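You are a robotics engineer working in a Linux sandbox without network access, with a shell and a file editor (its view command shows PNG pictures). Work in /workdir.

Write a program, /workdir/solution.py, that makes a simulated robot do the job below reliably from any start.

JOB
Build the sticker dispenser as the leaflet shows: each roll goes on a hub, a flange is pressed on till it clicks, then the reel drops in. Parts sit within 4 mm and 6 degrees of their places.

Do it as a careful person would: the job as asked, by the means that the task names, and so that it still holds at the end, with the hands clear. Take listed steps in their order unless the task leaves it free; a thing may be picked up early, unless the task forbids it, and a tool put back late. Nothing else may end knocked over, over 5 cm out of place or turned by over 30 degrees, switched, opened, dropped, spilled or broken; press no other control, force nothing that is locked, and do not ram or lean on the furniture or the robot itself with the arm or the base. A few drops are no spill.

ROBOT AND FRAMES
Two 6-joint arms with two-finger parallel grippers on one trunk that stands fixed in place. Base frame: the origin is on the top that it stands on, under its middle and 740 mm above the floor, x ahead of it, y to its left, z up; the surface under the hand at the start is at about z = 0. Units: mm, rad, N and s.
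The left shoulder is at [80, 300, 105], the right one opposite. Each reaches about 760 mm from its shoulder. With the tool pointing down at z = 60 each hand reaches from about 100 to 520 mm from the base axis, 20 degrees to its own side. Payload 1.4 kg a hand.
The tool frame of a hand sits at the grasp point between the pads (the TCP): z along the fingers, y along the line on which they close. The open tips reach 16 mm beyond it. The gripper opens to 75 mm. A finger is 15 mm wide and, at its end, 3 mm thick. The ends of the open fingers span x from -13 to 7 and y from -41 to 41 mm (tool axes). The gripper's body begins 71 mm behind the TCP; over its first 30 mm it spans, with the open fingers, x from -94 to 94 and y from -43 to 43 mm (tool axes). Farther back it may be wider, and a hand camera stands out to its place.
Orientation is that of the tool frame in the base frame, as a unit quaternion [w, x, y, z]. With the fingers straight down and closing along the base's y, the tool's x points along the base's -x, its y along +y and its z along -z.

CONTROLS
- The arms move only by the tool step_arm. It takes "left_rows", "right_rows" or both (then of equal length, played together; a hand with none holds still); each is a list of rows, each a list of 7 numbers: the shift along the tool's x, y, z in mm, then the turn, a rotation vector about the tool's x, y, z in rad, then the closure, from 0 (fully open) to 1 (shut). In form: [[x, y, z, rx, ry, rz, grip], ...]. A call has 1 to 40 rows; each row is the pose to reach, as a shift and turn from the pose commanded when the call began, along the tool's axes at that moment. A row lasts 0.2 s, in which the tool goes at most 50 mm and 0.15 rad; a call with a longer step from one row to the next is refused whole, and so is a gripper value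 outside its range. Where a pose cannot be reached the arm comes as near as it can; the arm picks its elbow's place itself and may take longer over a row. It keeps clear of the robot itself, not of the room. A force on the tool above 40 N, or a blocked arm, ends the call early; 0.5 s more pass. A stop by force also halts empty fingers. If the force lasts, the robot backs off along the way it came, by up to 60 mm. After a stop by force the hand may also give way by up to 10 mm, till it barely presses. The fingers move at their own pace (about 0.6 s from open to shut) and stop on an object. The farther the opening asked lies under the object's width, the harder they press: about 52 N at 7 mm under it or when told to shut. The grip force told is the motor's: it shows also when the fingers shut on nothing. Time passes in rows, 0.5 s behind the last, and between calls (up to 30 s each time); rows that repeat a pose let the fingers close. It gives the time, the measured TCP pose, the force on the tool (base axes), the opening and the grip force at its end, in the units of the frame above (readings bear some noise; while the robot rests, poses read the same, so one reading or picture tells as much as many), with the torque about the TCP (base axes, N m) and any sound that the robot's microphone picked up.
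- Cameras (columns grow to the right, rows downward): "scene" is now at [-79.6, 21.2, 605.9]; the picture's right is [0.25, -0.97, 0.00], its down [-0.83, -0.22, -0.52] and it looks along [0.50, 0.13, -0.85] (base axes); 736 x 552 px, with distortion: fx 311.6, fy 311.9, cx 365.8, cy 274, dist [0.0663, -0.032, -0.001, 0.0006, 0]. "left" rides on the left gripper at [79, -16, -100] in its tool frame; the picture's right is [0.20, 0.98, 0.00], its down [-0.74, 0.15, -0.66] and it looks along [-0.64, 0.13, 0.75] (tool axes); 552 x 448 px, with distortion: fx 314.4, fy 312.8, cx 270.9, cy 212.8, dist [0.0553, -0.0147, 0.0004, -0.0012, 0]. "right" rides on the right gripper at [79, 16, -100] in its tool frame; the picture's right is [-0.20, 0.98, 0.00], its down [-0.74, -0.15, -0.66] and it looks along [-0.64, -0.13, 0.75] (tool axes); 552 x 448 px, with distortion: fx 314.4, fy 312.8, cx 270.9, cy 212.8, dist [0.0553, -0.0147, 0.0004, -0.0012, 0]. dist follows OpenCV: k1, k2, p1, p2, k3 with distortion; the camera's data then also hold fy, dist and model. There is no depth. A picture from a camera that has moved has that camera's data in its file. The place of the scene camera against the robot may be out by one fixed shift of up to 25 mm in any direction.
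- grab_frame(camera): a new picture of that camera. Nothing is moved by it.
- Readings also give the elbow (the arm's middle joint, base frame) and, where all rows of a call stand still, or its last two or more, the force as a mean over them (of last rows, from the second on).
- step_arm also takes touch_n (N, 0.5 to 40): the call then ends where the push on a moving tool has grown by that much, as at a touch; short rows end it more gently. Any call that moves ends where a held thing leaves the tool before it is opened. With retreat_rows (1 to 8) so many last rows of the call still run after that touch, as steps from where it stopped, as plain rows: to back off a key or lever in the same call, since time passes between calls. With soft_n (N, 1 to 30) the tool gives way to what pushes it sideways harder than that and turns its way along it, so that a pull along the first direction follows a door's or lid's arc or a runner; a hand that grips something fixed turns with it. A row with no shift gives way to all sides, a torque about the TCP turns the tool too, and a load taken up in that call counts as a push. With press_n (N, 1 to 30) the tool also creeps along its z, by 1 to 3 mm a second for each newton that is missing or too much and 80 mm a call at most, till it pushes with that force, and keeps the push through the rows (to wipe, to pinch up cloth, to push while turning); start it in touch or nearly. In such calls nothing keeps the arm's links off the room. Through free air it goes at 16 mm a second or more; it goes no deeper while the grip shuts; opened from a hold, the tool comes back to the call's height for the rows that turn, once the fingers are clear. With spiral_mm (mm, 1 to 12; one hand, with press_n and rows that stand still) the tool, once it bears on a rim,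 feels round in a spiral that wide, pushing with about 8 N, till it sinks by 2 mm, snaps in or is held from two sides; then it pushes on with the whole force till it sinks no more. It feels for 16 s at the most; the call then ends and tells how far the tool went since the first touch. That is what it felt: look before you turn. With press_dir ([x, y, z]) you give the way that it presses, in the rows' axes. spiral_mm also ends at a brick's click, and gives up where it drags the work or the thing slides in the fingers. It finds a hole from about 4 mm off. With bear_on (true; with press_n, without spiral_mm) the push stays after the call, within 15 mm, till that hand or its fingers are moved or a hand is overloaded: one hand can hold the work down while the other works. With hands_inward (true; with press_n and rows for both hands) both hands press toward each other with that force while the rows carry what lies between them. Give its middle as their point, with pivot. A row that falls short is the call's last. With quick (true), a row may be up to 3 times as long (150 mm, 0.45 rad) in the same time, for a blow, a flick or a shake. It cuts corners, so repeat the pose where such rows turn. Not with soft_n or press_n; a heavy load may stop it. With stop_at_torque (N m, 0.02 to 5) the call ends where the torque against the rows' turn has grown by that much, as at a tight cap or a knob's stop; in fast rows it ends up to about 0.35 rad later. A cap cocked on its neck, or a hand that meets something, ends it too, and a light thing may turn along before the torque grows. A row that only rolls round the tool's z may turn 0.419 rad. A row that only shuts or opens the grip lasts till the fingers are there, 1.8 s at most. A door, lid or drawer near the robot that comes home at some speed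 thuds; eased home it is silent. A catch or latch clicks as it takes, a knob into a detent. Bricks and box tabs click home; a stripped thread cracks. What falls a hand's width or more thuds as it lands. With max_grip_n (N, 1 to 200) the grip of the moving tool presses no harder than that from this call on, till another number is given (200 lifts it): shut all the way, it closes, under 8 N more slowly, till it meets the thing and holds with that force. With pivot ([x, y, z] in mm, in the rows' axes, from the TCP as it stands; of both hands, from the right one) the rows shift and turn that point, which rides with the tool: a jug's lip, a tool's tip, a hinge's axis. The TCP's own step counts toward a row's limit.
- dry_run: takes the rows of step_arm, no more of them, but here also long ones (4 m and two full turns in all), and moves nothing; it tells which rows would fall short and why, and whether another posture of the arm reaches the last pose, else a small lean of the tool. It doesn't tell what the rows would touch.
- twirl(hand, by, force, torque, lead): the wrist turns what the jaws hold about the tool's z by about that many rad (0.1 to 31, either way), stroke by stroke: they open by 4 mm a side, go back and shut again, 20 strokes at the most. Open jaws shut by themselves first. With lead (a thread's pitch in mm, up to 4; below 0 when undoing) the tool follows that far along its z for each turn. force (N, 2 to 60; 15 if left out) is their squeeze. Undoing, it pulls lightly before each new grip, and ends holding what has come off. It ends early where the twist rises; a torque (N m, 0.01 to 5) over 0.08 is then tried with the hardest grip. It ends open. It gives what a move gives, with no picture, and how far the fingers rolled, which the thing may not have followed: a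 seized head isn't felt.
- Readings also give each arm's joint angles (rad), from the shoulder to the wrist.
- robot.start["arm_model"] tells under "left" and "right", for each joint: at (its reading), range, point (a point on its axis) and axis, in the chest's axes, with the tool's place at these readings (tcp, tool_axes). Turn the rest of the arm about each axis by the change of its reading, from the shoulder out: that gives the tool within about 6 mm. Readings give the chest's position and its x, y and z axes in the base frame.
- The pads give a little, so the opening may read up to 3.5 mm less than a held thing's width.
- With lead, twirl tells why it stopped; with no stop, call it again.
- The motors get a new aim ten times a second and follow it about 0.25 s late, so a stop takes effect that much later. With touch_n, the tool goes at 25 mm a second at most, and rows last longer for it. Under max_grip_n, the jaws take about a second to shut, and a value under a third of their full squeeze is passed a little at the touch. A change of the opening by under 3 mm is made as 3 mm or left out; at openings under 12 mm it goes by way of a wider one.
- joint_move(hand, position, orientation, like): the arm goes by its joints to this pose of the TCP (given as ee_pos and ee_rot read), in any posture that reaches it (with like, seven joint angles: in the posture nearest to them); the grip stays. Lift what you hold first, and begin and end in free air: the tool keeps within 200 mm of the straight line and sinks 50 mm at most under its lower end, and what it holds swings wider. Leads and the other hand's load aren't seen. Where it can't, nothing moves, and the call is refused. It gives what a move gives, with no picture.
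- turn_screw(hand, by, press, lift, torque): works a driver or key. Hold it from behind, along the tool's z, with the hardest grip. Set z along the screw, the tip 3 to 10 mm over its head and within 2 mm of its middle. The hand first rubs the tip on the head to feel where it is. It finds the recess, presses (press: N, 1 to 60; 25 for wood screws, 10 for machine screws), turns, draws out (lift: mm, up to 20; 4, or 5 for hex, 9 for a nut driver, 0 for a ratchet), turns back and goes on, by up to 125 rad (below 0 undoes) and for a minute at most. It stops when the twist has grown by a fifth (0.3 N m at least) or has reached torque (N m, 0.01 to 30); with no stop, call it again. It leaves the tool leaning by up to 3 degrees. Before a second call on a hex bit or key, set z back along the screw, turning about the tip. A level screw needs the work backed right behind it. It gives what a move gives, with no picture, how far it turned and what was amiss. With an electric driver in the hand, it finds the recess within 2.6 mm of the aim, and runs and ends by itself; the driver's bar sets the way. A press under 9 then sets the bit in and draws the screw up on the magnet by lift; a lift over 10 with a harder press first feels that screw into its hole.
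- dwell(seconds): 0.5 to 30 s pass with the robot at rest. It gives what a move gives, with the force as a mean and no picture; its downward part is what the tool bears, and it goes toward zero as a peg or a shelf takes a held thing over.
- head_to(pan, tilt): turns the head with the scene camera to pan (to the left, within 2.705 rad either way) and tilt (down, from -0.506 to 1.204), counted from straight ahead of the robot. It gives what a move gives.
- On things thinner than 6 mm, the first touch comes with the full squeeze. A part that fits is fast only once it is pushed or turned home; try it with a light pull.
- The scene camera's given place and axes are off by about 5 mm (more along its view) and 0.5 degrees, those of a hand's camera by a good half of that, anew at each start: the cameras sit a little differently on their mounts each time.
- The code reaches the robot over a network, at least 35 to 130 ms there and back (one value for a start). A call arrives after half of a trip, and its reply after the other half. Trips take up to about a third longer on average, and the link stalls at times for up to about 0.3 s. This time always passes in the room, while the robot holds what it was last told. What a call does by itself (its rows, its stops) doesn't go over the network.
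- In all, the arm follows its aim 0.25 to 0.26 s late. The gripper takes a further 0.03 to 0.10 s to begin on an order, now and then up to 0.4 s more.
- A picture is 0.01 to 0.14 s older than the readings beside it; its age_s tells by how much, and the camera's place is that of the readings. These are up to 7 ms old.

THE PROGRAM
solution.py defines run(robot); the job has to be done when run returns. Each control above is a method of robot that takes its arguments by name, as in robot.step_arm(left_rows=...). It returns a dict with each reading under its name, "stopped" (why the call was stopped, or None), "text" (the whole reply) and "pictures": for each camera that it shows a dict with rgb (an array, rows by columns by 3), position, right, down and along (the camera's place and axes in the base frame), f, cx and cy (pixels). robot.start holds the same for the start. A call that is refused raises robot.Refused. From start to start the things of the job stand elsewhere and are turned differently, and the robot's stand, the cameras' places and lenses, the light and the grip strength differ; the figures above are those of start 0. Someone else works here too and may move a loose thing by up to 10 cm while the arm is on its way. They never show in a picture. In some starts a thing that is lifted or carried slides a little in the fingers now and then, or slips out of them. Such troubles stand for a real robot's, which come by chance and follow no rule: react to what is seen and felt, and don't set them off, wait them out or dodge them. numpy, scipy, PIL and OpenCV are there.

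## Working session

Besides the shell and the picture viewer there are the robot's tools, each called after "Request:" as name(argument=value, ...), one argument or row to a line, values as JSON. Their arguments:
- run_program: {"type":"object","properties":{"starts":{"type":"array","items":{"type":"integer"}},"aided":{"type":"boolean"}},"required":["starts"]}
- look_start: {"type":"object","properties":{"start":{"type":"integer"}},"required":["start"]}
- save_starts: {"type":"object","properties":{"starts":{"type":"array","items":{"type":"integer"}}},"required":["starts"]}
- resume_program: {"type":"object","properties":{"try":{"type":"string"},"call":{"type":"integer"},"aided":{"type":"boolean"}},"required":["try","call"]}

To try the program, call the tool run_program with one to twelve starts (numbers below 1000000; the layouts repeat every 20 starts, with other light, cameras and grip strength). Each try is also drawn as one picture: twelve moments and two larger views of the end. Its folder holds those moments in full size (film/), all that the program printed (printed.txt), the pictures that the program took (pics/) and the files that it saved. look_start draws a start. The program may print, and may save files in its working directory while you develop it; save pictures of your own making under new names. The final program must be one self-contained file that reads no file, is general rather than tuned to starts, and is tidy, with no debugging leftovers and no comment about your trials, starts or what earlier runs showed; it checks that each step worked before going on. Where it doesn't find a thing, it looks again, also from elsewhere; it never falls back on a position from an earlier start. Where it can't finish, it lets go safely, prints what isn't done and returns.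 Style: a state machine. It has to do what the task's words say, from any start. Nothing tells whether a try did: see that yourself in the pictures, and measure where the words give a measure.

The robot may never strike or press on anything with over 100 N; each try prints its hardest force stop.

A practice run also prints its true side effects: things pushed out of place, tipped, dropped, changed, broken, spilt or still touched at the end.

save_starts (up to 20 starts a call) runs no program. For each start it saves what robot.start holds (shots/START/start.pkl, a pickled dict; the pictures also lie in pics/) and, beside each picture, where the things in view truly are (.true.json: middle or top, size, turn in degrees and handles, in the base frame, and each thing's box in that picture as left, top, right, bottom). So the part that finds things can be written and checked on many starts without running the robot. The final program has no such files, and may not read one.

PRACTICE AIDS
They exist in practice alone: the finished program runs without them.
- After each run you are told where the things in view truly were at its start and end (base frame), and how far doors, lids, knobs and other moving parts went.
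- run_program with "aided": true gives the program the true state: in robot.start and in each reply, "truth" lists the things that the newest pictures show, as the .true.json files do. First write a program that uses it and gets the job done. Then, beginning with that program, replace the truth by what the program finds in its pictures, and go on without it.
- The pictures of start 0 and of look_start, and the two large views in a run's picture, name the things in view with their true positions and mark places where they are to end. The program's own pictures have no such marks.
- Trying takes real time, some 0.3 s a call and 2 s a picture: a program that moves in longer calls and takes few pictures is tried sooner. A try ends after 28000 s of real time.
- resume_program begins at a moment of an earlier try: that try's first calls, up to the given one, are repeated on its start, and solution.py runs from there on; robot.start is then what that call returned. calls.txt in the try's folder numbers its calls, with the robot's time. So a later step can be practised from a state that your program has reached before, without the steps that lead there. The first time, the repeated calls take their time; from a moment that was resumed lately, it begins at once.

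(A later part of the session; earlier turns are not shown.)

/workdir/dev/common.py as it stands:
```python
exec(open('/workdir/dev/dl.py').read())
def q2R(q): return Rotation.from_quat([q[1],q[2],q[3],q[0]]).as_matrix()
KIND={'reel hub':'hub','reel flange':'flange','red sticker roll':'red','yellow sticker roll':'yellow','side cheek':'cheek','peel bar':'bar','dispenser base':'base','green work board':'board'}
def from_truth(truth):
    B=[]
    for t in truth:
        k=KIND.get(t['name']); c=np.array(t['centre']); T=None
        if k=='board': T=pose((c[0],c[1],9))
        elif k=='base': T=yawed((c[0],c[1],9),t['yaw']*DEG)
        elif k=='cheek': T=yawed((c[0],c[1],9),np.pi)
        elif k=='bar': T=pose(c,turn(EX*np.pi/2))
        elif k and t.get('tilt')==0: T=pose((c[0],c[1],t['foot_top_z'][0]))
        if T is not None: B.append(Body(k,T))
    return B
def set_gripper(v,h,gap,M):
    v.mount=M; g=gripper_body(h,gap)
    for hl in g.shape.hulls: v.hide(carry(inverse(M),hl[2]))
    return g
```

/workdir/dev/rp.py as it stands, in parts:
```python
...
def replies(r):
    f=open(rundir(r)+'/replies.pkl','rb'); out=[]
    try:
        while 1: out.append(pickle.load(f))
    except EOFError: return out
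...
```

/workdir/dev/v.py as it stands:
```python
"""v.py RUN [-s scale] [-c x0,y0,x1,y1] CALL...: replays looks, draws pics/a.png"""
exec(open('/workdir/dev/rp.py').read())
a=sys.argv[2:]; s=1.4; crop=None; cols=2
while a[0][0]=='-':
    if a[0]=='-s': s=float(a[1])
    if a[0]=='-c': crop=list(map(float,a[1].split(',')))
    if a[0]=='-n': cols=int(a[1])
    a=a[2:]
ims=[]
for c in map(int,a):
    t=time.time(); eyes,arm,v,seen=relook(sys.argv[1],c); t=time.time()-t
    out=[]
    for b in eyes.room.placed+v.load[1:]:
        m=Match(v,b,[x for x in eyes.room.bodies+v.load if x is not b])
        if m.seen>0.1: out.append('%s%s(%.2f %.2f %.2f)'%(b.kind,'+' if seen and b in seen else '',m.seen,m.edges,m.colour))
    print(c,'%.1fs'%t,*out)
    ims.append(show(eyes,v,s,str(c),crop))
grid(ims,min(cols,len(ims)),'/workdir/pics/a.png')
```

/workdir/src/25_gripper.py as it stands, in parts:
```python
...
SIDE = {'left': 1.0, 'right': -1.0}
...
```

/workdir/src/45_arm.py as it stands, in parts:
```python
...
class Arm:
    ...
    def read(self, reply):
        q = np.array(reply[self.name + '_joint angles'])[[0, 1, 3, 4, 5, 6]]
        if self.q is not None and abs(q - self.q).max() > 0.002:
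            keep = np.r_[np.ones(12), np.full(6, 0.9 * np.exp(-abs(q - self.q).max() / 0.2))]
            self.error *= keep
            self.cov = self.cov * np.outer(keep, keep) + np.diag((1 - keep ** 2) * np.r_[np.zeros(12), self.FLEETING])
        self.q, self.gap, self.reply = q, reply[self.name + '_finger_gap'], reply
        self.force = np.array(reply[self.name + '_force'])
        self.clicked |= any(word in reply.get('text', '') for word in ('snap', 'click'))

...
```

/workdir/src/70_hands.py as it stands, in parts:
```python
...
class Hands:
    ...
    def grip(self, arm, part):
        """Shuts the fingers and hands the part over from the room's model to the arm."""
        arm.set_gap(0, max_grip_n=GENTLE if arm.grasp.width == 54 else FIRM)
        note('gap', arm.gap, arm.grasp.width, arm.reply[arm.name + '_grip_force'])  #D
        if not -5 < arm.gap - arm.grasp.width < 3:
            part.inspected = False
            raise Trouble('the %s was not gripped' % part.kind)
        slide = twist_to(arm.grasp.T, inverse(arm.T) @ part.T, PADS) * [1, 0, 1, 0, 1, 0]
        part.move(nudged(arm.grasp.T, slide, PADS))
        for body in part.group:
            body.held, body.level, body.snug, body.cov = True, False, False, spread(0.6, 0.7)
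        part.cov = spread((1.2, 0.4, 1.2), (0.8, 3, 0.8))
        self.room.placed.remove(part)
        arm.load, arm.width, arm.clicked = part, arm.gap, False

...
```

Request:
run_program(
  starts=[21,33,38,30,24,25,27,28,32,34,36,37],
  aided=true,
)

```text
start 21: the program ran to its end; ended at 530 s after 328 calls; force stops 0; side effects: none; picture: runs/017_start21/film.png
truly, at the start (base frame, mm): dispenser base middle [374.0, 102.0, 52.0], turned 91.0 degrees; side cheek middle [440.0, 330.0, 49.0], turned -180.0 degrees; reel hub middle [389.0, 289.0, 46.0], turned 174.0 degrees; yellow sticker roll middle [406.0, -226.0, 27.0], turned 24.0 degrees; side cheek middle [440.0, -70.0, 49.0], turned 180.0 degrees; reel hub middle [377.0, -88.0, 53.0], turned -8.0 degrees; red sticker roll middle [414.0, 424.0, 30.0], turned -99.0 degrees; peel bar middle [254.0, 130.0, 23.0], turned -90.0 degrees; reel flange middle [269.0, 525.0, 6.0], turned 16.0 degrees; reel flange middle [88.0, -125.0, 6.0], turned 152.0 degrees; yellow t-shirt middle [329.0, -428.0, 32.0], its own corners (two of the hem, then the upper outer ends) [[325.0, -349.0, 1.0], [333.0, -421.0, 1.0], [231.0, -477.0, 1.0], [406.0, -373.0, 1.0]], the middle of its top edge [307.0, -512.0, 5.0], 20% lying open; green work board middle [355.0, 130.0, 12.0], turned -90.0 degrees; sticker dispenser leaflet middle [613.0, 163.0, 133.0], turned -89.0 degrees; duster middle [282.0, 695.0, 20.0], its own corners [[341.0, 718.0, 1.0], [401.0, 663.0, 24.0], [206.0, 648.0, 1.0], [282.0, 795.0, 1.0]], 23% lying open
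truly, at the end (base frame, mm): dispenser base middle [374.0, 102.0, 52.0], turned 91.0 degrees; side cheek middle [373.0, 189.0, 55.0], turned 91.0 degrees; reel hub middle [355.0, 149.0, 74.0], turned 1.0 degrees; yellow sticker roll middle [357.0, 53.0, 73.0], turned 0.0 degrees; side cheek middle [375.0, 15.0, 55.0], turned 91.0 degrees; reel hub middle [357.0, 54.0, 74.0], turned -180.0 degrees; red sticker roll middle [355.0, 149.0, 73.0], turned 1.0 degrees; peel bar middle [404.0, 102.0, 49.0], turned -89.0 degrees; reel flange middle [357.0, 26.0, 74.0], turned 0.0 degrees; reel flange middle [355.0, 177.0, 74.0], turned 1.0 degrees; duster middle [282.0, 695.0, 20.0], its own corners [[341.0, 718.0, 1.0], [401.0, 663.0, 24.0], [206.0, 648.0, 1.0], [282.0, 795.0, 1.0]], 23% lying open; yellow t-shirt middle [329.0, -428.0, 32.0], its own corners (two of the hem, then the upper outer ends) [[325.0, -349.0, 1.0], [333.0, -421.0, 1.0], [231.0, -477.0, 1.0], [406.0, -373.0, 1.0]], the middle of its top edge [307.0, -512.0, 5.0], 20% lying open
Trouble with the flange on the yellow roll: there is no free way for the right arm.
The dispenser is built.
calls 328 t 529.8 real 568/758

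start 33: the program ran to its end; ended at 1222 s after 701 calls; force stops 0; side effects: reel hub is still touched; picture: runs/017_start33/film.png
truly, at the start (base frame, mm): dispenser base middle [375.0, -270.0, 52.0], turned -90.0 degrees; side cheek middle [440.0, -70.0, 49.0], turned 180.0 degrees; reel hub middle [380.0, -58.0, 53.0], turned -98.0 degrees; yellow sticker roll middle [427.0, -625.0, 27.0], turned -156.0 degrees; side cheek middle [440.0, -470.0, 49.0], turned 180.0 degrees; reel hub middle [380.0, -434.0, 53.0], turned -38.0 degrees; red sticker roll middle [438.0, 121.0, 21.0], turned 7.0 degrees; peel bar middle [254.0, -270.0, 23.0], turned -90.0 degrees; reel flange middle [277.0, 60.0, 15.0], turned 84.0 degrees; reel flange middle [255.0, -454.0, 15.0], turned -73.0 degrees; duster middle [282.0, 295.0, 20.0], its own corners [[341.0, 318.0, 1.0], [401.0, 263.0, 24.0], [206.0, 248.0, 1.0], [282.0, 395.0, 1.0]], 23% lying open; yellow t-shirt middle [329.0, -828.0, 32.0], its own corners (two of the hem, then the upper outer ends) [[325.0, -749.0, 1.0], [333.0, -821.0, 1.0], [231.0, -877.0, 1.0], [406.0, -773.0, 1.0]], the middle of its top edge [307.0, -912.0, 5.0], 20% lying open; green work board middle [355.0, -270.0, 12.0], turned -90.0 degrees
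truly, at the end (base frame, mm): dispenser base middle [376.0, -269.0, 52.0], turned -90.0 degrees; side cheek middle [376.0, -356.0, 55.0], turned -90.0 degrees; reel hub middle [260.0, -141.0, 36.0], turned -33.0 degrees; yellow sticker roll middle [260.0, -142.0, 36.0], turned -34.0 degrees; side cheek middle [376.0, -182.0, 55.0], turned -90.0 degrees; reel hub middle [336.0, -85.0, 68.0], turned 22.0 degrees; red sticker roll middle [438.0, 121.0, 21.0], turned 7.0 degrees; peel bar middle [155.0, -549.0, 8.0], turned 90.0 degrees; reel flange middle [271.0, -553.0, 15.0], turned -7.0 degrees; green work board middle [356.0, -269.0, 12.0], turned -90.0 degrees; sticker dispenser leaflet middle [620.0, -262.0, 133.0], turned -89.0 degrees; duster middle [282.0, 295.0, 20.0], its own corners [[341.0, 318.0, 1.0], [401.0, 263.0, 24.0], [206.0, 248.0, 1.0], [282.0, 395.0, 1.0]], 23% lying open
Trouble with the flange on the yellow roll: the right arm is held back.
.state = getattr(self, self.state)()
                 ~~~~~~~~~~~~~~~~~~~~~~~~~^^
  File "solution.py", line 2284, in insert
    if not self.hands.insert(plan.arm, plan.seat):
           ~~~~~~~~~~~~~~~~~^^^^^^^^^^^^^^^^^^^^^
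  File "solution.py", line 1956, in insert
    self.align(arm, seat)
    ~~~~~~~~~~^^^^^^^^^^^
  File "solution.py", line 1942, in align
    self.eyes.look(arm)
    ~~~~~~~~~~~~~~^^^^^
  File "solution.py", line 2453, in logged_look
    seen = look(self, arm)
  File "solution.py", line 1704, in look
    room, view = self.room, arm.picture()
                            ~~~~~~~~~~~^^
  File "solution.py", line 1138, in picture
    view = View(self.robot.grab_frame(camera=self.name)['pictures'][self.name])
                ~~~~~~~~~~~~~~~~~~~~~^^^^^^^^^^^^^^^^^^
  File "solution.py", line 2395, in call
    raise SystemError('too many calls')
SystemError: too many calls

calls 701 t 1221.5 real 1979/2176

start 38: the program ran to its end; ended at 645 s after 418 calls; force stops 0; side effects: none; picture: runs/017_start38/film.png
truly, at the start (base frame, mm): dispenser base middle [398.0, 5.0, 52.0], turned -87.0 degrees; side cheek middle [440.0, 230.0, 49.0], turned 180.0 degrees; reel hub middle [385.0, 233.0, 53.0], turned -177.0 degrees; yellow sticker roll middle [468.0, -267.0, 30.0], turned -17.0 degrees; side cheek middle [440.0, -170.0, 49.0], turned 180.0 degrees; reel hub middle [376.0, -184.0, 53.0], turned 53.0 degrees; red sticker roll middle [462.0, 417.0, 21.0], turned 94.0 degrees; peel bar middle [254.0, 30.0, 23.0], turned -90.0 degrees; reel flange middle [234.0, 252.0, 15.0], turned 14.0 degrees; reel flange middle [194.0, -225.0, 11.0], turned 47.0 degrees; yellow t-shirt middle [329.0, -528.0, 32.0], its own corners (two of the hem, then the upper outer ends) [[325.0, -449.0, 1.0], [333.0, -521.0, 1.0], [231.0, -577.0, 1.0], [406.0, -473.0, 1.0]], the middle of its top edge [307.0, -612.0, 5.0], 20% lying open; green work board middle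 [355.0, 30.0, 12.0], turned -90.0 degrees; duster middle [282.0, 595.0, 20.0], its own corners [[341.0, 618.0, 1.0], [401.0, 563.0, 24.0], [206.0, 548.0, 1.0], [282.0, 695.0, 1.0]], 23% lying open; sticker dispenser leaflet middle [628.0, 19.0, 133.0], turned -89.0 degrees
truly, at the end (base frame, mm): dispenser base middle [398.0, 5.0, 52.0], turned -87.0 degrees; side cheek middle [393.0, 92.0, 55.0], turned -87.0 degrees; reel hub middle [413.0, 52.0, 74.0], turned 3.0 degrees; yellow sticker roll middle [413.0, 52.0, 73.0], turned -177.0 degrees; side cheek middle [402.0, -82.0, 55.0], turned -87.0 degrees; reel hub middle [418.0, -42.0, 74.0], turned -177.0 degrees; red sticker roll middle [418.0, -43.0, 73.0], turned -177.0 degrees; peel bar middle [368.0, 3.0, 49.0], turned -87.0 degrees; reel flange middle [412.0, 80.0, 74.0], turned -177.0 degrees; reel flange middle [419.0, -70.0, 74.0], turned -177.0 degrees; duster middle [282.0, 595.0, 20.0], its own corners [[341.0, 618.0, 1.0], [401.0, 563.0, 24.0], [206.0, 548.0, 1.0], [282.0, 695.0, 1.0]], 23% lying open; yellow t-shirt middle [329.0, -528.0, 32.0], its own corners (two of the hem, then the upper outer ends) [[325.0, -449.0, 1.0], [333.0, -521.0, 1.0], [231.0, -577.0, 1.0], [406.0, -473.0, 1.0]], the middle of its top edge [307.0, -612.0, 5.0], 20% lying open
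The dispenser is built.
calls 418 t 644.8 real 782/949

start 30: the program ran to its end; ended at 415 s after 256 calls; force stops 1, the hardest at 47 N; side effects: sticker roll on the floor; reel flange on the floor; picture: runs/017_start30/film.png
truly, at the start (base frame, mm): dispenser base middle [346.0, 24.0, 52.0], turned -173.0 degrees; side cheek middle [390.0, 280.0, 49.0], turned 180.0 degrees; reel hub middle [323.0, 253.0, 53.0], turned -2.0 degrees; yellow sticker roll middle [335.0, -232.0, 30.0], turned 155.0 degrees; side cheek middle [390.0, -120.0, 49.0], turned 180.0 degrees; reel hub middle [285.0, -105.0, 55.0], turned 90.0 degrees; red sticker roll middle [390.0, 412.0, 30.0], turned 76.0 degrees; peel bar middle [204.0, 80.0, 23.0], turned -90.0 degrees; reel flange middle [209.0, 306.0, 15.0], turned -88.0 degrees; reel flange middle [117.0, -133.0, 6.0], turned 87.0 degrees; yellow t-shirt middle [279.0, -478.0, 32.0], its own corners (two of the hem, then the upper outer ends) [[275.0, -399.0, 1.0], [283.0, -471.0, 1.0], [181.0, -527.0, 1.0], [356.0, -423.0, 1.0]], the middle of its top edge [257.0, -562.0, 5.0], 20% lying open; green work board middle [305.0, 80.0, 12.0], turned -90.0 degrees; sticker dispenser leaflet middle [576.0, 92.0, 133.0], turned -90.0 degrees; duster middle [232.0, 645.0, 20.0], its own corners [[291.0, 668.0, 1.0], [351.0, 613.0, 24.0], [156.0, 598.0, 1.0], [232.0, 745.0, 1.0]], 23% lying open
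truly, at the end (base frame, mm): dispenser base middle [346.0, 24.0, 52.0], turned -173.0 degrees; side cheek middle [432.0, 35.0, 55.0], turned -173.0 degrees; reel hub middle [285.0, 265.0, 55.0], turned -1.0 degrees; side cheek middle [260.0, 12.0, 55.0], turned -173.0 degrees; reel hub middle [459.0, 236.0, 22.0], turned 41.0 degrees; red sticker roll middle [390.0, 412.0, 30.0], turned 76.0 degrees; peel bar middle [204.0, 80.0, 23.0], turned -90.0 degrees; reel flange middle [209.0, 306.0, 15.0], turned -88.0 degrees; reel flange middle [486.0, -1465.0, -734.0], turned 87.0 degrees; duster middle [232.0, 645.0, 20.0], its own corners [[291.0, 668.0, 1.0], [351.0, 613.0, 24.0], [156.0, 598.0, 1.0], [232.0, 745.0, 1.0]], 23% lying open; yellow t-shirt middle [279.0, -478.0, 32.0], its own corners (two of the hem, then the upper outer ends) [[275.0, -399.0, 1.0], [283.0, -471.0, 1.0], [181.0, -527.0, 1.0], [356.0, -423.0, 1.0]], the middle of its top edge [257.0, -562.0, 5.0], 20% lying open
Trouble with the yellow reel: the right arm was stopped: stopped in row 11 (right hand): the force on the tool passed its limit at 47 N (the readings are from after the stop); the commanded pose is now the measured one.
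Not done: the yellow roll and the steps after it.
calls 256 t 414.9 real 357/534

start 24: the program ran to its end; ended at 562 s after 313 calls; force stops 0; side effects: none; picture: runs/017_start24/film.png
truly, at the start (base frame, mm): dispenser base middle [375.0, 230.0, 52.0], turned -90.0 degrees; side cheek middle [440.0, 430.0, 49.0], turned 180.0 degrees; reel hub middle [335.0, 415.0, 55.0], turned 90.0 degrees; yellow sticker roll middle [330.0, -92.0, 30.0], turned -140.0 degrees; side cheek middle [440.0, 30.0, 49.0], turned 180.0 degrees; reel hub middle [335.0, 45.0, 55.0], turned 90.0 degrees; peel bar middle [254.0, 230.0, 23.0], turned -90.0 degrees; reel flange middle [129.0, 463.0, 6.0], turned -167.0 degrees; reel flange middle [208.0, -41.0, 13.0], turned -117.0 degrees; yellow t-shirt middle [329.0, -328.0, 32.0], its own corners (two of the hem, then the upper outer ends) [[325.0, -249.0, 1.0], [333.0, -321.0, 1.0], [231.0, -377.0, 1.0], [406.0, -273.0, 1.0]], the middle of its top edge [307.0, -412.0, 5.0], 20% lying open; green work board middle [355.0, 230.0, 12.0], turned -90.0 degrees; sticker dispenser leaflet middle [631.0, 241.0, 133.0], turned -91.0 degrees
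truly, at the end (base frame, mm): dispenser base middle [375.0, 230.0, 52.0], turned -90.0 degrees; side cheek middle [375.0, 143.0, 55.0], turned -90.0 degrees; reel hub middle [393.0, 278.0, 74.0], turned 180.0 degrees; yellow sticker roll middle [393.0, 279.0, 73.0], turned 0.0 degrees; side cheek middle [375.0, 317.0, 55.0], turned -90.0 degrees; reel hub middle [393.0, 183.0, 74.0], turned -179.0 degrees; red sticker roll middle [393.0, 183.0, 73.0], turned -179.0 degrees; peel bar middle [346.0, 229.0, 49.0], turned -90.0 degrees; reel flange middle [393.0, 155.0, 74.0], turned -179.0 degrees; reel flange middle [393.0, 306.0, 74.0], turned 180.0 degrees; duster middle [282.0, 795.0, 20.0], its own corners [[341.0, 818.0, 1.0], [401.0, 763.0, 24.0], [206.0, 748.0, 1.0], [282.0, 895.0, 1.0]], 23% lying open; yellow t-shirt middle [329.0, -328.0, 32.0], its own corners (two of the hem, then the upper outer ends) [[325.0, -249.0, 1.0], [333.0, -321.0, 1.0], [231.0, -377.0, 1.0], [406.0, -273.0, 1.0]], the middle of its top edge [307.0, -412.0, 5.0], 20% lying open
Trouble with the flange on the red roll: no way is found.
The dispenser is built.
calls 313 t 561.7 real 587/829

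start 25: the program ran to its end; ended at 670 s after 419 calls; force stops 0; side effects: none; picture: runs/017_start25/film.png
truly, at the start (base frame, mm): dispenser base middle [375.0, 30.0, 52.0], turned -90.0 degrees; side cheek middle [440.0, 230.0, 49.0], turned 180.0 degrees; reel hub middle [335.0, 215.0, 55.0], turned 90.0 degrees; yellow sticker roll middle [507.0, -239.0, 27.0], turned 153.0 degrees; side cheek middle [440.0, -170.0, 49.0], turned 180.0 degrees; reel hub middle [412.0, -141.0, 44.0], turned -82.0 degrees; red sticker roll middle [261.0, 186.0, 30.0], turned -98.0 degrees; peel bar middle [254.0, 30.0, 23.0], turned -90.0 degrees; reel flange middle [263.0, 367.0, 15.0], turned -34.0 degrees; reel flange middle [246.0, -201.0, 15.0], turned -119.0 degrees; yellow t-shirt middle [329.0, -528.0, 32.0], its own corners (two of the hem, then the upper outer ends) [[325.0, -449.0, 1.0], [333.0, -521.0, 1.0], [231.0, -577.0, 1.0], [406.0, -473.0, 1.0]], the middle of its top edge [307.0, -612.0, 5.0], 20% lying open; green work board middle [355.0, 30.0, 12.0], turned -90.0 degrees; sticker dispenser leaflet middle [618.0, 45.0, 133.0], turned -92.0 degrees; duster middle [282.0, 595.0, 20.0], its own corners [[341.0, 618.0, 1.0], [401.0, 563.0, 24.0], [206.0, 548.0, 1.0], [282.0, 695.0, 1.0]], 23% lying open
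truly, at the end (base frame, mm): dispenser base middle [375.0, 30.0, 52.0], turned -90.0 degrees; side cheek middle [375.0, 117.0, 55.0], turned -90.0 degrees; reel hub middle [393.0, -16.0, 74.0], turned -180.0 degrees; yellow sticker roll middle [393.0, 78.0, 73.0], turned -180.0 degrees; side cheek middle [375.0, -57.0, 55.0], turned -90.0 degrees; reel hub middle [392.0, 77.0, 74.0], turned 0.0 degrees; red sticker roll middle [393.0, -15.0, 73.0], turned 0.0 degrees; peel bar middle [345.0, 29.0, 49.0], turned -90.0 degrees; reel flange middle [393.0, -44.0, 74.0], turned 0.0 degrees; reel flange middle [392.0, 105.0, 74.0], turned 0.0 degrees; duster middle [282.0, 595.0, 20.0], its own corners [[341.0, 618.0, 1.0], [401.0, 563.0, 24.0], [206.0, 548.0, 1.0], [282.0, 695.0, 1.0]], 23% lying open; yellow t-shirt middle [329.0, -528.0, 32.0], its own corners (two of the hem, then the upper outer ends) [[325.0, -449.0, 1.0], [333.0, -521.0, 1.0], [231.0, -577.0, 1.0], [406.0, -473.0, 1.0]], the middle of its top edge [307.0, -612.0, 5.0], 20% lying open
Trouble with the flange on the red roll: no way is found.
Trouble with the bar: the bar has slipped in the fingers.
Trouble with the bar: the bar has slipped in the fingers.
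The dispenser is built.
calls 419 t 669.7 real 696/889

start 27: the program ran to its end; ended at 280 s after 154 calls; force stops 0; side effects: none; picture: runs/017_start27/film.png
truly, at the start (base frame, mm): dispenser base middle [401.0, 104.0, 52.0], turned 85.0 degrees; side cheek middle [440.0, 330.0, 49.0], turned -180.0 degrees; reel hub middle [388.0, 336.0, 46.0], turned -101.0 degrees; yellow sticker roll middle [402.0, -200.0, 30.0], turned 17.0 degrees; side cheek middle [440.0, -70.0, 49.0], turned 180.0 degrees; reel hub middle [335.0, -55.0, 55.0], turned 90.0 degrees; red sticker roll middle [387.0, 445.0, 30.0], turned -6.0 degrees; peel bar middle [254.0, 130.0, 23.0], turned -90.0 degrees; reel flange middle [207.0, -151.0, 13.0], turned -22.0 degrees; yellow t-shirt middle [329.0, -428.0, 32.0], its own corners (two of the hem, then the upper outer ends) [[325.0, -349.0, 1.0], [333.0, -421.0, 1.0], [231.0, -477.0, 1.0], [406.0, -373.0, 1.0]], the middle of its top edge [307.0, -512.0, 5.0], 20% lying open; green work board middle [355.0, 130.0, 12.0], turned -90.0 degrees; sticker dispenser leaflet middle [628.0, 128.0, 133.0], turned -90.0 degrees; duster middle [282.0, 695.0, 20.0], its own corners [[341.0, 718.0, 1.0], [401.0, 663.0, 24.0], [206.0, 648.0, 1.0], [282.0, 795.0, 1.0]], 23% lying open
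truly, at the end (base frame, mm): dispenser base middle [401.0, 104.0, 52.0], turned 85.0 degrees; side cheek middle [409.0, 191.0, 55.0], turned 85.0 degrees; reel hub middle [388.0, 336.0, 46.0], turned -101.0 degrees; yellow sticker roll middle [335.0, -56.0, 54.0], turned 44.0 degrees; side cheek middle [393.0, 18.0, 55.0], turned 85.0 degrees; reel hub middle [335.0, -55.0, 55.0], turned 90.0 degrees; red sticker roll middle [387.0, 445.0, 30.0], turned -6.0 degrees; peel bar middle [254.0, 130.0, 23.0], turned -90.0 degrees; reel flange middle [244.0, 451.0, 15.0], turned -112.0 degrees; reel flange middle [207.0, -151.0, 13.0], turned -22.0 degrees; duster middle [282.0, 695.0, 20.0], its own corners [[341.0, 718.0, 1.0], [401.0, 663.0, 24.0], [206.0, 648.0, 1.0], [282.0, 795.0, 1.0]], 23% lying open; yellow t-shirt middle [329.0, -428.0, 32.0], its own corners (two of the hem, then the upper outer ends) [[325.0, -349.0, 1.0], [333.0, -421.0, 1.0], [231.0, -477.0, 1.0], [406.0, -373.0, 1.0]], the middle of its top edge [307.0, -512.0, 5.0], 20% lying open
Trouble with the flange on the yellow roll: no way is found.
Trouble with the flange on the yellow roll: no way is found.
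Trouble with the flange on the yellow roll: no way is found.
Not done: the flange on the yellow roll and the steps after it.
calls 154 t 279.8 real 224/371

start 28: the program ran to its end; ended at 375 s after 224 calls; force stops 2, the hardest at 40 N; side effects: none; picture: runs/017_start28/film.png
truly, at the start (base frame, mm): dispenser base middle [375.0, 30.0, 52.0], turned -90.0 degrees; side cheek middle [440.0, 230.0, 49.0], turned 180.0 degrees; reel hub middle [428.0, 171.0, 28.0], turned -175.0 degrees; yellow sticker roll middle [362.0, -292.0, 30.0], turned -112.0 degrees; side cheek middle [440.0, -170.0, 49.0], turned 180.0 degrees; reel hub middle [411.0, -144.0, 44.0], turned 93.0 degrees; red sticker roll middle [402.0, 346.0, 30.0], turned -128.0 degrees; peel bar middle [254.0, 30.0, 23.0], turned -90.0 degrees; reel flange middle [196.0, 260.0, 11.0], turned 98.0 degrees; reel flange middle [213.0, -189.0, 15.0], turned 63.0 degrees; yellow t-shirt middle [329.0, -528.0, 32.0], its own corners (two of the hem, then the upper outer ends) [[325.0, -449.0, 1.0], [333.0, -521.0, 1.0], [231.0, -577.0, 1.0], [406.0, -473.0, 1.0]], the middle of its top edge [307.0, -612.0, 5.0], 20% lying open; green work board middle [355.0, 30.0, 12.0], turned -90.0 degrees; sticker dispenser leaflet middle [631.0, 86.0, 133.0], turned -90.0 degrees; duster middle [282.0, 595.0, 20.0], its own corners [[341.0, 618.0, 1.0], [401.0, 563.0, 24.0], [206.0, 548.0, 1.0], [282.0, 695.0, 1.0]], 23% lying open
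truly, at the end (base frame, mm): dispenser base middle [375.0, 30.0, 52.0], turned -90.0 degrees; yellow sticker roll middle [550.0, -437.0, 26.0], turned 14.0 degrees; side cheek middle [375.0, -57.0, 55.0], turned -90.0 degrees; reel hub middle [547.0, -425.0, 27.0], turned 18.0 degrees; red sticker roll middle [402.0, 346.0, 30.0], turned -128.0 degrees; peel bar middle [254.0, 30.0, 23.0], turned -90.0 degrees; reel flange middle [711.0, -561.0, 6.0], turned 178.0 degrees; green work board middle [355.0, 30.0, 12.0], turned -90.0 degrees; yellow t-shirt middle [331.0, -534.0, 30.0], its own corners (two of the hem, then the upper outer ends) [[322.0, -456.0, 1.0], [332.0, -529.0, 1.0], [231.0, -579.0, 1.0], [410.0, -478.0, 1.0]], the middle of its top edge [304.0, -616.0, 5.0], 21% lying open; sticker dispenser leaflet middle [631.0, 86.0, 133.0], turned -90.0 degrees
Trouble with the flange on the yellow roll: the right arm was stopped: stopped in row 4 (right hand): the force on the tool passed its limit at 40 N (the readings are from after the stop); the commanded pose is now the measured one.
Trouble with the yellow reel: the hub has slipped in the fingers.
Trouble with the yellow reel: the left arm is held back.
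Trouble with the yellow reel: the left arm is held back.
Trouble with the yellow reel: the left arm is held back.
Trouble with the yellow reel: the left arm is held back.
Trouble with the yellow reel: the left arm is held back.
Trouble with the yellow reel: the left arm is held back.
Trouble with the yellow reel: the left arm is held back.
Trouble with the yellow reel: the left arm is held back.
Trouble with the yellow reel: the left arm is held back.
Trouble with the yellow reel: the left arm is held back.
Trouble with the yellow reel: the left arm is held back.
Trouble with the yellow reel: the left arm is held back.
Trouble with the yellow reel: the left arm is held back.
Trouble with the yellow reel: the left arm is held back.
Trouble with the yellow reel: the left arm is held back.
Trouble with the yellow reel: the left arm is held back.
Trouble with the yellow reel: the left arm is held back.
Trouble with the yellow reel: the left arm is held back.
Trouble with the yellow reel: the left arm is held back.
Trouble with the yellow reel: the left arm is held back.
Not done: the yellow reel and the steps after it.
calls 224 t 374.9 real 356/486

start 32: the program ran to its end; ended at 725 s after 490 calls; force stops 0; side effects: none; picture: runs/017_start32/film.png
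truly, at the start (base frame, mm): dispenser base middle [311.0, 101.0, 52.0], turned 87.0 degrees; side cheek middle [390.0, 280.0, 49.0], turned 180.0 degrees; reel hub middle [326.0, 290.0, 53.0], turned -80.0 degrees; yellow sticker roll middle [301.0, -217.0, 30.0], turned 54.0 degrees; side cheek middle [390.0, -120.0, 49.0], turned 180.0 degrees; reel hub middle [188.0, -109.0, 27.0], turned -21.0 degrees; red sticker roll middle [296.0, 430.0, 28.0], turned 67.0 degrees; peel bar middle [204.0, 80.0, 23.0], turned -90.0 degrees; reel flange middle [195.0, 363.0, 15.0], turned 173.0 degrees; reel flange middle [166.0, -241.0, 15.0], turned 74.0 degrees; yellow t-shirt middle [279.0, -478.0, 32.0], its own corners (two of the hem, then the upper outer ends) [[275.0, -399.0, 1.0], [283.0, -471.0, 1.0], [181.0, -527.0, 1.0], [356.0, -423.0, 1.0]], the middle of its top edge [257.0, -562.0, 5.0], 20% lying open; green work board middle [305.0, 80.0, 12.0], turned -90.0 degrees; sticker dispenser leaflet middle [566.0, 83.0, 133.0], turned -88.0 degrees; duster middle [232.0, 645.0, 20.0], its own corners [[291.0, 668.0, 1.0], [351.0, 613.0, 24.0], [156.0, 598.0, 1.0], [232.0, 745.0, 1.0]], 23% lying open
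truly, at the end (base frame, mm): dispenser base middle [311.0, 101.0, 52.0], turned 87.0 degrees; side cheek middle [315.0, 188.0, 55.0], turned 87.0 degrees; reel hub middle [291.0, 55.0, 74.0], turned -2.0 degrees; yellow sticker roll middle [291.0, 55.0, 73.0], turned 178.0 degrees; side cheek middle [307.0, 15.0, 55.0], turned 88.0 degrees; reel hub middle [295.0, 149.0, 74.0], turned 177.0 degrees; red sticker roll middle [295.0, 149.0, 73.0], turned 177.0 degrees; peel bar middle [341.0, 103.0, 49.0], turned -92.0 degrees; reel flange middle [296.0, 177.0, 74.0], turned -3.0 degrees; reel flange middle [290.0, 27.0, 74.0], turned 177.0 degrees; duster middle [232.0, 645.0, 20.0], its own corners [[291.0, 668.0, 1.0], [351.0, 613.0, 24.0], [156.0, 598.0, 1.0], [232.0, 745.0, 1.0]], 23% lying open; yellow t-shirt middle [279.0, -478.0, 32.0], its own corners (two of the hem, then the upper outer ends) [[275.0, -399.0, 1.0], [283.0, -471.0, 1.0], [181.0, -527.0, 1.0], [356.0, -423.0, 1.0]], the middle of its top edge [257.0, -562.0, 5.0], 20% lying open
The dispenser is built.
calls 490 t 724.9 real 882/1086

start 34: the program ran to its end; ended at 543 s after 337 calls; force stops 0; side effects: none; picture: runs/017_start34/film.png
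truly, at the start (base frame, mm): dispenser base middle [375.0, 130.0, 52.0], turned -90.0 degrees; side cheek middle [440.0, 330.0, 49.0], turned 180.0 degrees; reel hub middle [375.0, 322.0, 53.0], turned 162.0 degrees; yellow sticker roll middle [510.0, -142.0, 27.0], turned 24.0 degrees; side cheek middle [440.0, -70.0, 49.0], turned 180.0 degrees; reel hub middle [366.0, -57.0, 53.0], turned 37.0 degrees; red sticker roll middle [261.0, 302.0, 30.0], turned -123.0 degrees; peel bar middle [254.0, 130.0, 23.0], turned -90.0 degrees; reel flange middle [229.0, 528.0, 6.0], turned -29.0 degrees; reel flange middle [197.0, -219.0, 11.0], turned 61.0 degrees; yellow t-shirt middle [329.0, -428.0, 32.0], its own corners (two of the hem, then the upper outer ends) [[325.0, -349.0, 1.0], [333.0, -421.0, 1.0], [231.0, -477.0, 1.0], [406.0, -373.0, 1.0]], the middle of its top edge [307.0, -512.0, 5.0], 20% lying open; green work board middle [355.0, 130.0, 12.0], turned -90.0 degrees; sticker dispenser leaflet middle [631.0, 134.0, 133.0], turned -91.0 degrees; duster middle [282.0, 695.0, 20.0], its own corners [[341.0, 718.0, 1.0], [401.0, 663.0, 24.0], [206.0, 648.0, 1.0], [282.0, 795.0, 1.0]], 23% lying open
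truly, at the end (base frame, mm): dispenser base middle [375.0, 130.0, 52.0], turned -90.0 degrees; side cheek middle [375.0, 217.0, 55.0], turned -90.0 degrees; reel hub middle [393.0, 83.0, 74.0], turned -180.0 degrees; yellow sticker roll middle [393.0, 177.0, 73.0], turned -1.0 degrees; side cheek middle [375.0, 43.0, 55.0], turned -90.0 degrees; reel hub middle [393.0, 176.0, 74.0], turned 0.0 degrees; red sticker roll middle [393.0, 83.0, 73.0], turned 0.0 degrees; peel bar middle [344.0, 129.0, 49.0], turned -90.0 degrees; reel flange middle [393.0, 204.0, 74.0], turned 180.0 degrees; reel flange middle [393.0, 55.0, 74.0], turned 0.0 degrees; duster middle [282.0, 695.0, 20.0], its own corners [[341.0, 718.0, 1.0], [401.0, 663.0, 24.0], [206.0, 648.0, 1.0], [282.0, 795.0, 1.0]], 23% lying open; yellow t-shirt middle [329.0, -428.0, 32.0], its own corners (two of the hem, then the upper outer ends) [[325.0, -349.0, 1.0], [333.0, -421.0, 1.0], [231.0, -477.0, 1.0], [406.0, -373.0, 1.0]], the middle of its top edge [307.0, -512.0, 5.0], 20% lying open
The dispenser is built.
calls 337 t 543.0 real 607/788

start 36: the program ran to its end; ended at 768 s after 390 calls; force stops 0; side effects: none; picture: runs/017_start36/film.png
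truly, at the start (base frame, mm): dispenser base middle [375.0, -220.0, 52.0], turned -90.0 degrees; side cheek middle [440.0, -20.0, 49.0], turned 180.0 degrees; reel hub middle [335.0, -35.0, 55.0], turned 90.0 degrees; yellow sticker roll middle [424.0, -557.0, 30.0], turned 39.0 degrees; side cheek middle [440.0, -420.0, 49.0], turned 180.0 degrees; reel hub middle [359.0, -440.0, 53.0], turned 132.0 degrees; red sticker roll middle [364.0, 137.0, 27.0], turned 80.0 degrees; peel bar middle [254.0, -220.0, 23.0], turned -90.0 degrees; reel flange middle [245.0, 75.0, 15.0], turned -178.0 degrees; reel flange middle [212.0, -423.0, 14.0], turned 11.0 degrees; duster middle [282.0, 345.0, 20.0], its own corners [[341.0, 368.0, 1.0], [401.0, 313.0, 24.0], [206.0, 298.0, 1.0], [282.0, 445.0, 1.0]], 23% lying open; yellow t-shirt middle [329.0, -778.0, 32.0], its own corners (two of the hem, then the upper outer ends) [[325.0, -699.0, 1.0], [333.0, -771.0, 1.0], [231.0, -827.0, 1.0], [406.0, -723.0, 1.0]], the middle of its top edge [307.0, -862.0, 5.0], 20% lying open; green work board middle [355.0, -220.0, 12.0], turned -90.0 degrees
truly, at the end (base frame, mm): dispenser base middle [375.0, -220.0, 52.0], turned -90.0 degrees; side cheek middle [374.0, -307.0, 55.0], turned -90.0 degrees; reel hub middle [335.0, 19.0, 36.0], turned -7.0 degrees; yellow sticker roll middle [335.0, 19.0, 36.0], turned -1.0 degrees; side cheek middle [375.0, -133.0, 55.0], turned -90.0 degrees; reel hub middle [359.0, -440.0, 53.0], turned 132.0 degrees; red sticker roll middle [365.0, 137.0, 27.0], turned 76.0 degrees; peel bar middle [254.0, -220.0, 23.0], turned -90.0 degrees; reel flange middle [243.0, 39.0, 15.0], turned -167.0 degrees; reel flange middle [147.0, -391.0,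 6.0], turned 10.0 degrees; yellow t-shirt middle [329.0, -778.0, 32.0], its own corners (two of the hem, then the upper outer ends) [[325.0, -699.0, 1.0], [333.0, -771.0, 1.0], [231.0, -827.0, 1.0], [406.0, -723.0, 1.0]], the middle of its top edge [307.0, -862.0, 5.0], 20% lying open; duster middle [282.0, 345.0, 20.0], its own corners [[341.0, 368.0, 1.0], [401.0, 313.0, 24.0], [206.0, 298.0, 1.0], [282.0, 445.0, 1.0]], 23% lying open
Trouble with the flange on the yellow roll: the right arm is held back.
Trouble with the flange on the yellow roll: the right arm is held back.
Trouble with the flange on the yellow roll: the right arm is held back.
Trouble with the flange on the yellow roll: the right arm is held back.
Trouble with the flange on the yellow roll: the right arm is held back.
Trouble with the flange on the yellow roll: the right arm is held back.
Trouble with the hub for the yellow roll: no way is found.
Not done: the hub for the yellow roll and the steps after it.
calls 390 t 768.2 real 955/1166

start 37: the program ran to its end; ended at 407 s after 243 calls; force stops 0; side effects: none; picture: runs/017_start37/film.png
truly, at the start (base frame, mm): dispenser base middle [366.0, 6.0, 52.0], turned 89.0 degrees; side cheek middle [440.0, 230.0, 49.0], turned 180.0 degrees; reel hub middle [331.0, 182.0, 53.0], turned -105.0 degrees; yellow sticker roll middle [404.0, -266.0, 30.0], turned 106.0 degrees; side cheek middle [440.0, -170.0, 49.0], turned 180.0 degrees; reel hub middle [335.0, -155.0, 55.0], turned 90.0 degrees; red sticker roll middle [447.0, 360.0, 30.0], turned 113.0 degrees; peel bar middle [254.0, 30.0, 23.0], turned -90.0 degrees; reel flange middle [208.0, 273.0, 13.0], turned -164.0 degrees; reel flange middle [238.0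, -314.0, 14.0], turned -64.0 degrees; yellow t-shirt middle [329.0, -528.0, 32.0], its own corners (two of the hem, then the upper outer ends) [[325.0, -449.0, 1.0], [333.0, -521.0, 1.0], [231.0, -577.0, 1.0], [406.0, -473.0, 1.0]], the middle of its top edge [307.0, -612.0, 5.0], 20% lying open; green work board middle [355.0, 30.0, 12.0], turned -90.0 degrees; duster middle [282.0, 595.0, 20.0], its own corners [[341.0, 618.0, 1.0], [401.0, 563.0, 24.0], [206.0, 548.0, 1.0], [282.0, 695.0, 1.0]], 23% lying open; sticker dispenser leaflet middle [621.0, 41.0, 133.0], turned -93.0 degrees
truly, at the end (base frame, mm): dispenser base middle [366.0, 6.0, 52.0], turned 89.0 degrees; side cheek middle [368.0, 93.0, 55.0], turned 89.0 degrees; reel hub middle [335.0, 215.0, 55.0], turned -105.0 degrees; yellow sticker roll middle [347.0, -42.0, 73.0], turned 179.0 degrees; side cheek middle [365.0, -81.0, 55.0], turned 89.0 degrees; reel hub middle [348.0, -42.0, 74.0], turned 179.0 degrees; red sticker roll middle [334.0, 216.0, 54.0], turned 83.0 degrees; peel bar middle [254.0, 30.0, 23.0], turned -90.0 degrees; reel flange middle [208.0, 273.0, 13.0], turned -164.0 degrees; reel flange middle [347.0, -70.0, 74.0], turned 179.0 degrees; duster middle [282.0, 595.0, 20.0], its own corners [[341.0, 618.0, 1.0], [401.0, 563.0, 24.0], [206.0, 548.0, 1.0], [282.0, 695.0, 1.0]], 23% lying open; yellow t-shirt middle [329.0, -528.0, 32.0], its own corners (two of the hem, then the upper outer ends) [[325.0, -449.0, 1.0], [333.0, -521.0, 1.0], [231.0, -577.0, 1.0], [406.0, -473.0, 1.0]], the middle of its top edge [307.0, -612.0, 5.0], 20% lying open
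Trouble with the flange on the red roll: no way is found.
Trouble with the flange on the red roll: no way is found.
Trouble with the flange on the red roll: no way is found.
Trouble with the flange on the red roll: no way is found.
Trouble with the flange on the red roll: no way is found.
Not done: the flange on the red roll and the steps after it.
calls 243 t 406.6 real 389/528
```

```bash
cd /workdir && cat dev/n.sh dev/r.sh; grep -n -B14 -A4 "passed its limit" runs/017_start30/notes.txt | cut -c1-170 | head -40
```

```text
#!/bin/bash
# n.sh RUN: the main lines of the notes
grep -v "  look\|travel\|overview\|align\|take miss\|== \(decide\|plan\|take\|bring\|insert\|release\|press\)\|at grasp\|\] bring" $(ls -d /workdir/runs/$1* | head -1)/notes.txt | cut -c1-${2:-150}
#!/bin/bash
# r.sh RUN A B [width]: notes of calls A..B
awk -v a=$2 -v b=$3 '{n=substr($1,2)+0; if(n>=a&&n<=b) print}' $(ls -d /workdir/runs/$1* | head -1)/notes.txt | grep -v "travel\|== \(decide\|plan\|take\)" | cut -c1-${4:-150} | head -70
140-[125 199s] left flange False False true [ 77.4 121.5  73.5] err [-0.3  0.9 -0.7]
141-[125 199s] == decide (192/294)
142-[126 199s]   overview 44
143-[126 199s] == plan (193/296)
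144-[126 199s] PLAN the yellow reel | hub [289.7 -89.5  54.8] right lean 36 cost 6.75 to [ 207.1 -170.3   12. ] board
145-[126 199s] == take (193/298)
146-[126 199s] travel right 3
147-[128 206s]   look 45 r [1.1 2.8 3.2] [ 0.2 -0.6 -0.2] bh
148-[128 206s] take miss 36.0 [ 1.  -1.5 -0.3] [ 0.2 -0.2  0.5]
149-[130 210s] at grasp [0.6 0.5 0.1]
150-[131 212s] gap 53.3 54 22.5
151-[133 214s]   look 46 r [1.4 0.  1.5] [-0.1 -0.4 -0.3] hb hub[-1.  -0.9  3.3]
152-[133 214s] == bring (207/315)
153-[133 214s] travel right 3
154:[134 218s] REPLY step_arm stopped in row 11 (right hand): the force on the tool passed its limit at 47 N (the readings are from after the stop); the commanded pose is
155:[134 218s] TROUBLE the right arm was stopped: stopped in row 11 (right hand): the force on the tool passed its limit at 47 N (the readings are from after the stop); t
156-[134 218s] == recover (213/321)
157-[135 221s] REPLY dwell None heard: thud, thud, thud, thud
158-[137 224s] travel right 1
159-[140 229s]   overview 47
```

```bash
cd /workdir && grep -n -B8 -A3 "passed its limit\|left the tool" runs/017_start28/notes.txt | grep -v "  look" | cut -c1-170 | head -50
```

```text
161-[135 201s] == plan (192/307)
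162-[135 201s] PLAN the flange on the yellow roll | flange [ 226.4 -182.5   15.4] right lean -6 cost 6.61 to [ 349.3 -147.5   77. ] hub
163-[135 201s] == take (192/308)
164-[135 201s] travel right 3
166-[137 210s] take miss 36.0 [-1.2  2.3 -0.2] [ 0.8  0.1 -0.5]
168-[139 212s] take miss 22 [-0.6  0.7  1.4] [ 0.2 -0.3  0.3]
169:[140 214s] REPLY step_arm stopped in row 4 (right hand): the force on the tool passed its limit at 40 N (the readings are from after the stop); the commanded pose is 
170:[140 214s] TROUBLE the right arm was stopped: stopped in row 4 (right hand): the force on the tool passed its limit at 40 N (the readings are from after the stop); th
171-[140 214s] == recover (199/318)
172-[143 220s] travel right 2
173-[146 227s]   overview 56
--
213-[177 279s] take miss 36.0 [ 2.9 -2.9 10.1] [-0.5  0.3  0.5]
215-[179 281s] take miss 22 [-1.4 -1.1  1.8] [ 0.5  0.2 -0.4]
216-[181 283s] at grasp [-0.2  0.   1. ]
217-[182 285s] gap 52.3 54 25.1
219-[184 287s] == bring (278/405)
220-[184 287s] travel left 3
221:[185 290s] REPLY step_arm stopped in row 5 (left hand): the force on the tool passed its limit at 40 N (the readings are from after the stop); the commanded pose is n
222-[185 290s] TROUBLE the hub has slipped in the fingers
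223-[185 290s] == recover (287/415)
224-[186 293s] travel left 1
```

```bash
cd /workdir && cat > dev/k5.py <<'E'
exec(open('/workdir/dev/rp.py').read())
run,a,b=sys.argv[1],int(sys.argv[2]),int(sys.argv[3])
R=replies(run)
for k in range(a,b+1):
    n,kw,r=R[k-1]
    h=[x for x in SIDE if x+'_rows' in kw]
    if not h: continue
    h=h[0]; rows=np.array(kw[h+'_rows'])
    d=np.diff(np.vstack([np.zeros(7),rows]),axis=0)
    print(k,h,len(rows),'rows max step',np.linalg.norm(d[:,:3],axis=1).max().round(1),np.linalg.norm(d[:,3:6],axis=1).max().round(2),'t',r['t'],'pos',r[h+'_ee_pos'],'F',r[h+'_force'],'gap',r[h+'_finger_gap'],r[h+'_grip_force'],[l for l in r['text'].splitlines() if 'heard' in l])
E
python3 dev/k5.py 017_start30 130 134; python3 dev/k5.py 017_start28 181 185;  python3 dev/k5.py 013_start18 304 308; ls runs/017_start30 runs/017_start30/film; python3 dev/v.py 017_start30 -s 1 -n 2 128 133 140
```

```text
130 right 1 rows max step 7.7 0.03 t 209.6 pos [284.3, -108.9, 55.5] F [0.7, -0.2, -0.5] gap 74.4 0.0 []
131 right 2 rows max step 0.0 0.0 t 211.8 pos [286.2, -108.3, 57.6] F [1.2, 1.1, 0.4] gap 53.3 22.5 []
132 right 8 rows max step 4.5 0.0 t 214.1 pos [286.8, -108.6, 81.0] F [-5.6, -0.5, -2.5] gap 53.3 22.4 []
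134 right 40 rows max step 13.8 6.2 t 217.8 pos [272.9, -175.6, 77.2] F [-3.6, -0.8, -2.6] gap 55.2 0.2 ['heard: pop, thud, thud, thud, thud']
181 left 1 rows max step 7.1 0.01 t 283.4 pos [336.3, -152.1, 53.4] F [-0.6, -2.0, 0.1] gap 74.4 0.0 []
182 left 2 rows max step 0.0 0.0 t 285.2 pos [336.5, -152.5, 53.2] F [-1.0, -3.5, -0.8] gap 52.3 25.1 []
183 left 6 rows max step 5.6 0.01 t 287.0 pos [336.0, -151.1, 69.8] F [0.0, -2.7, -4.2] gap 52.3 25.2 []
185 left 30 rows max step 28.1 0.09 t 289.6 pos [319.4, -167.7, 140.0] F [0.5, 1.2, 0.7] gap 46.3 0.0 ['heard: pop, thud']
304 right 1 rows max step 3.7 0.01 t 493.5 pos [341.0, -158.9, 58.9] F [-0.5, 0.1, 0.0] gap 73.7 0.0 []
305 right 2 rows max step 0.0 0.0 t 495.6 pos [341.7, -159.2, 59.9] F [0.7, 0.4, 0.2] gap 53.2 22.1 []
306 right 6 rows max step 5.9 0.0 t 497.4 pos [341.8, -159.8, 81.6] F [-0.3, 0.5, -1.2] gap 53.2 22.5 []
308 right 39 rows max step 25.1 6.24 t 503.0 pos [336.6, -126.5, 192.1] F [1.8, 1.0, 1.5] gap 51.9 6.5 ['heard: thud, thud']
runs/017_start30:
calls.txt
film
film.png
notes.txt
pics
printed.txt
replies.pkl
solution.py
state

runs/017_start30/film:
00_0s.png
01_36s.png
02_68s.png
03_87s.png
04_127s.png
05_165s.png
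06_224s.png
07_266s.png
08_320s.png
09_357s.png
10_373s.png
11_415s.png
128 0.4s base+(0.12 0.82 0.92) hub+(1.00 0.77 0.97)
133 0.4s base+(0.18 0.78 0.95) hub+(1.00 0.79 0.98)
140 1.6s base(1.00 0.67 0.97) hub(1.00 0.58 0.94) flange(1.00 0.74 0.99) red(1.00 0.84 0.78) bar(1.00 0.17 0.95)
```

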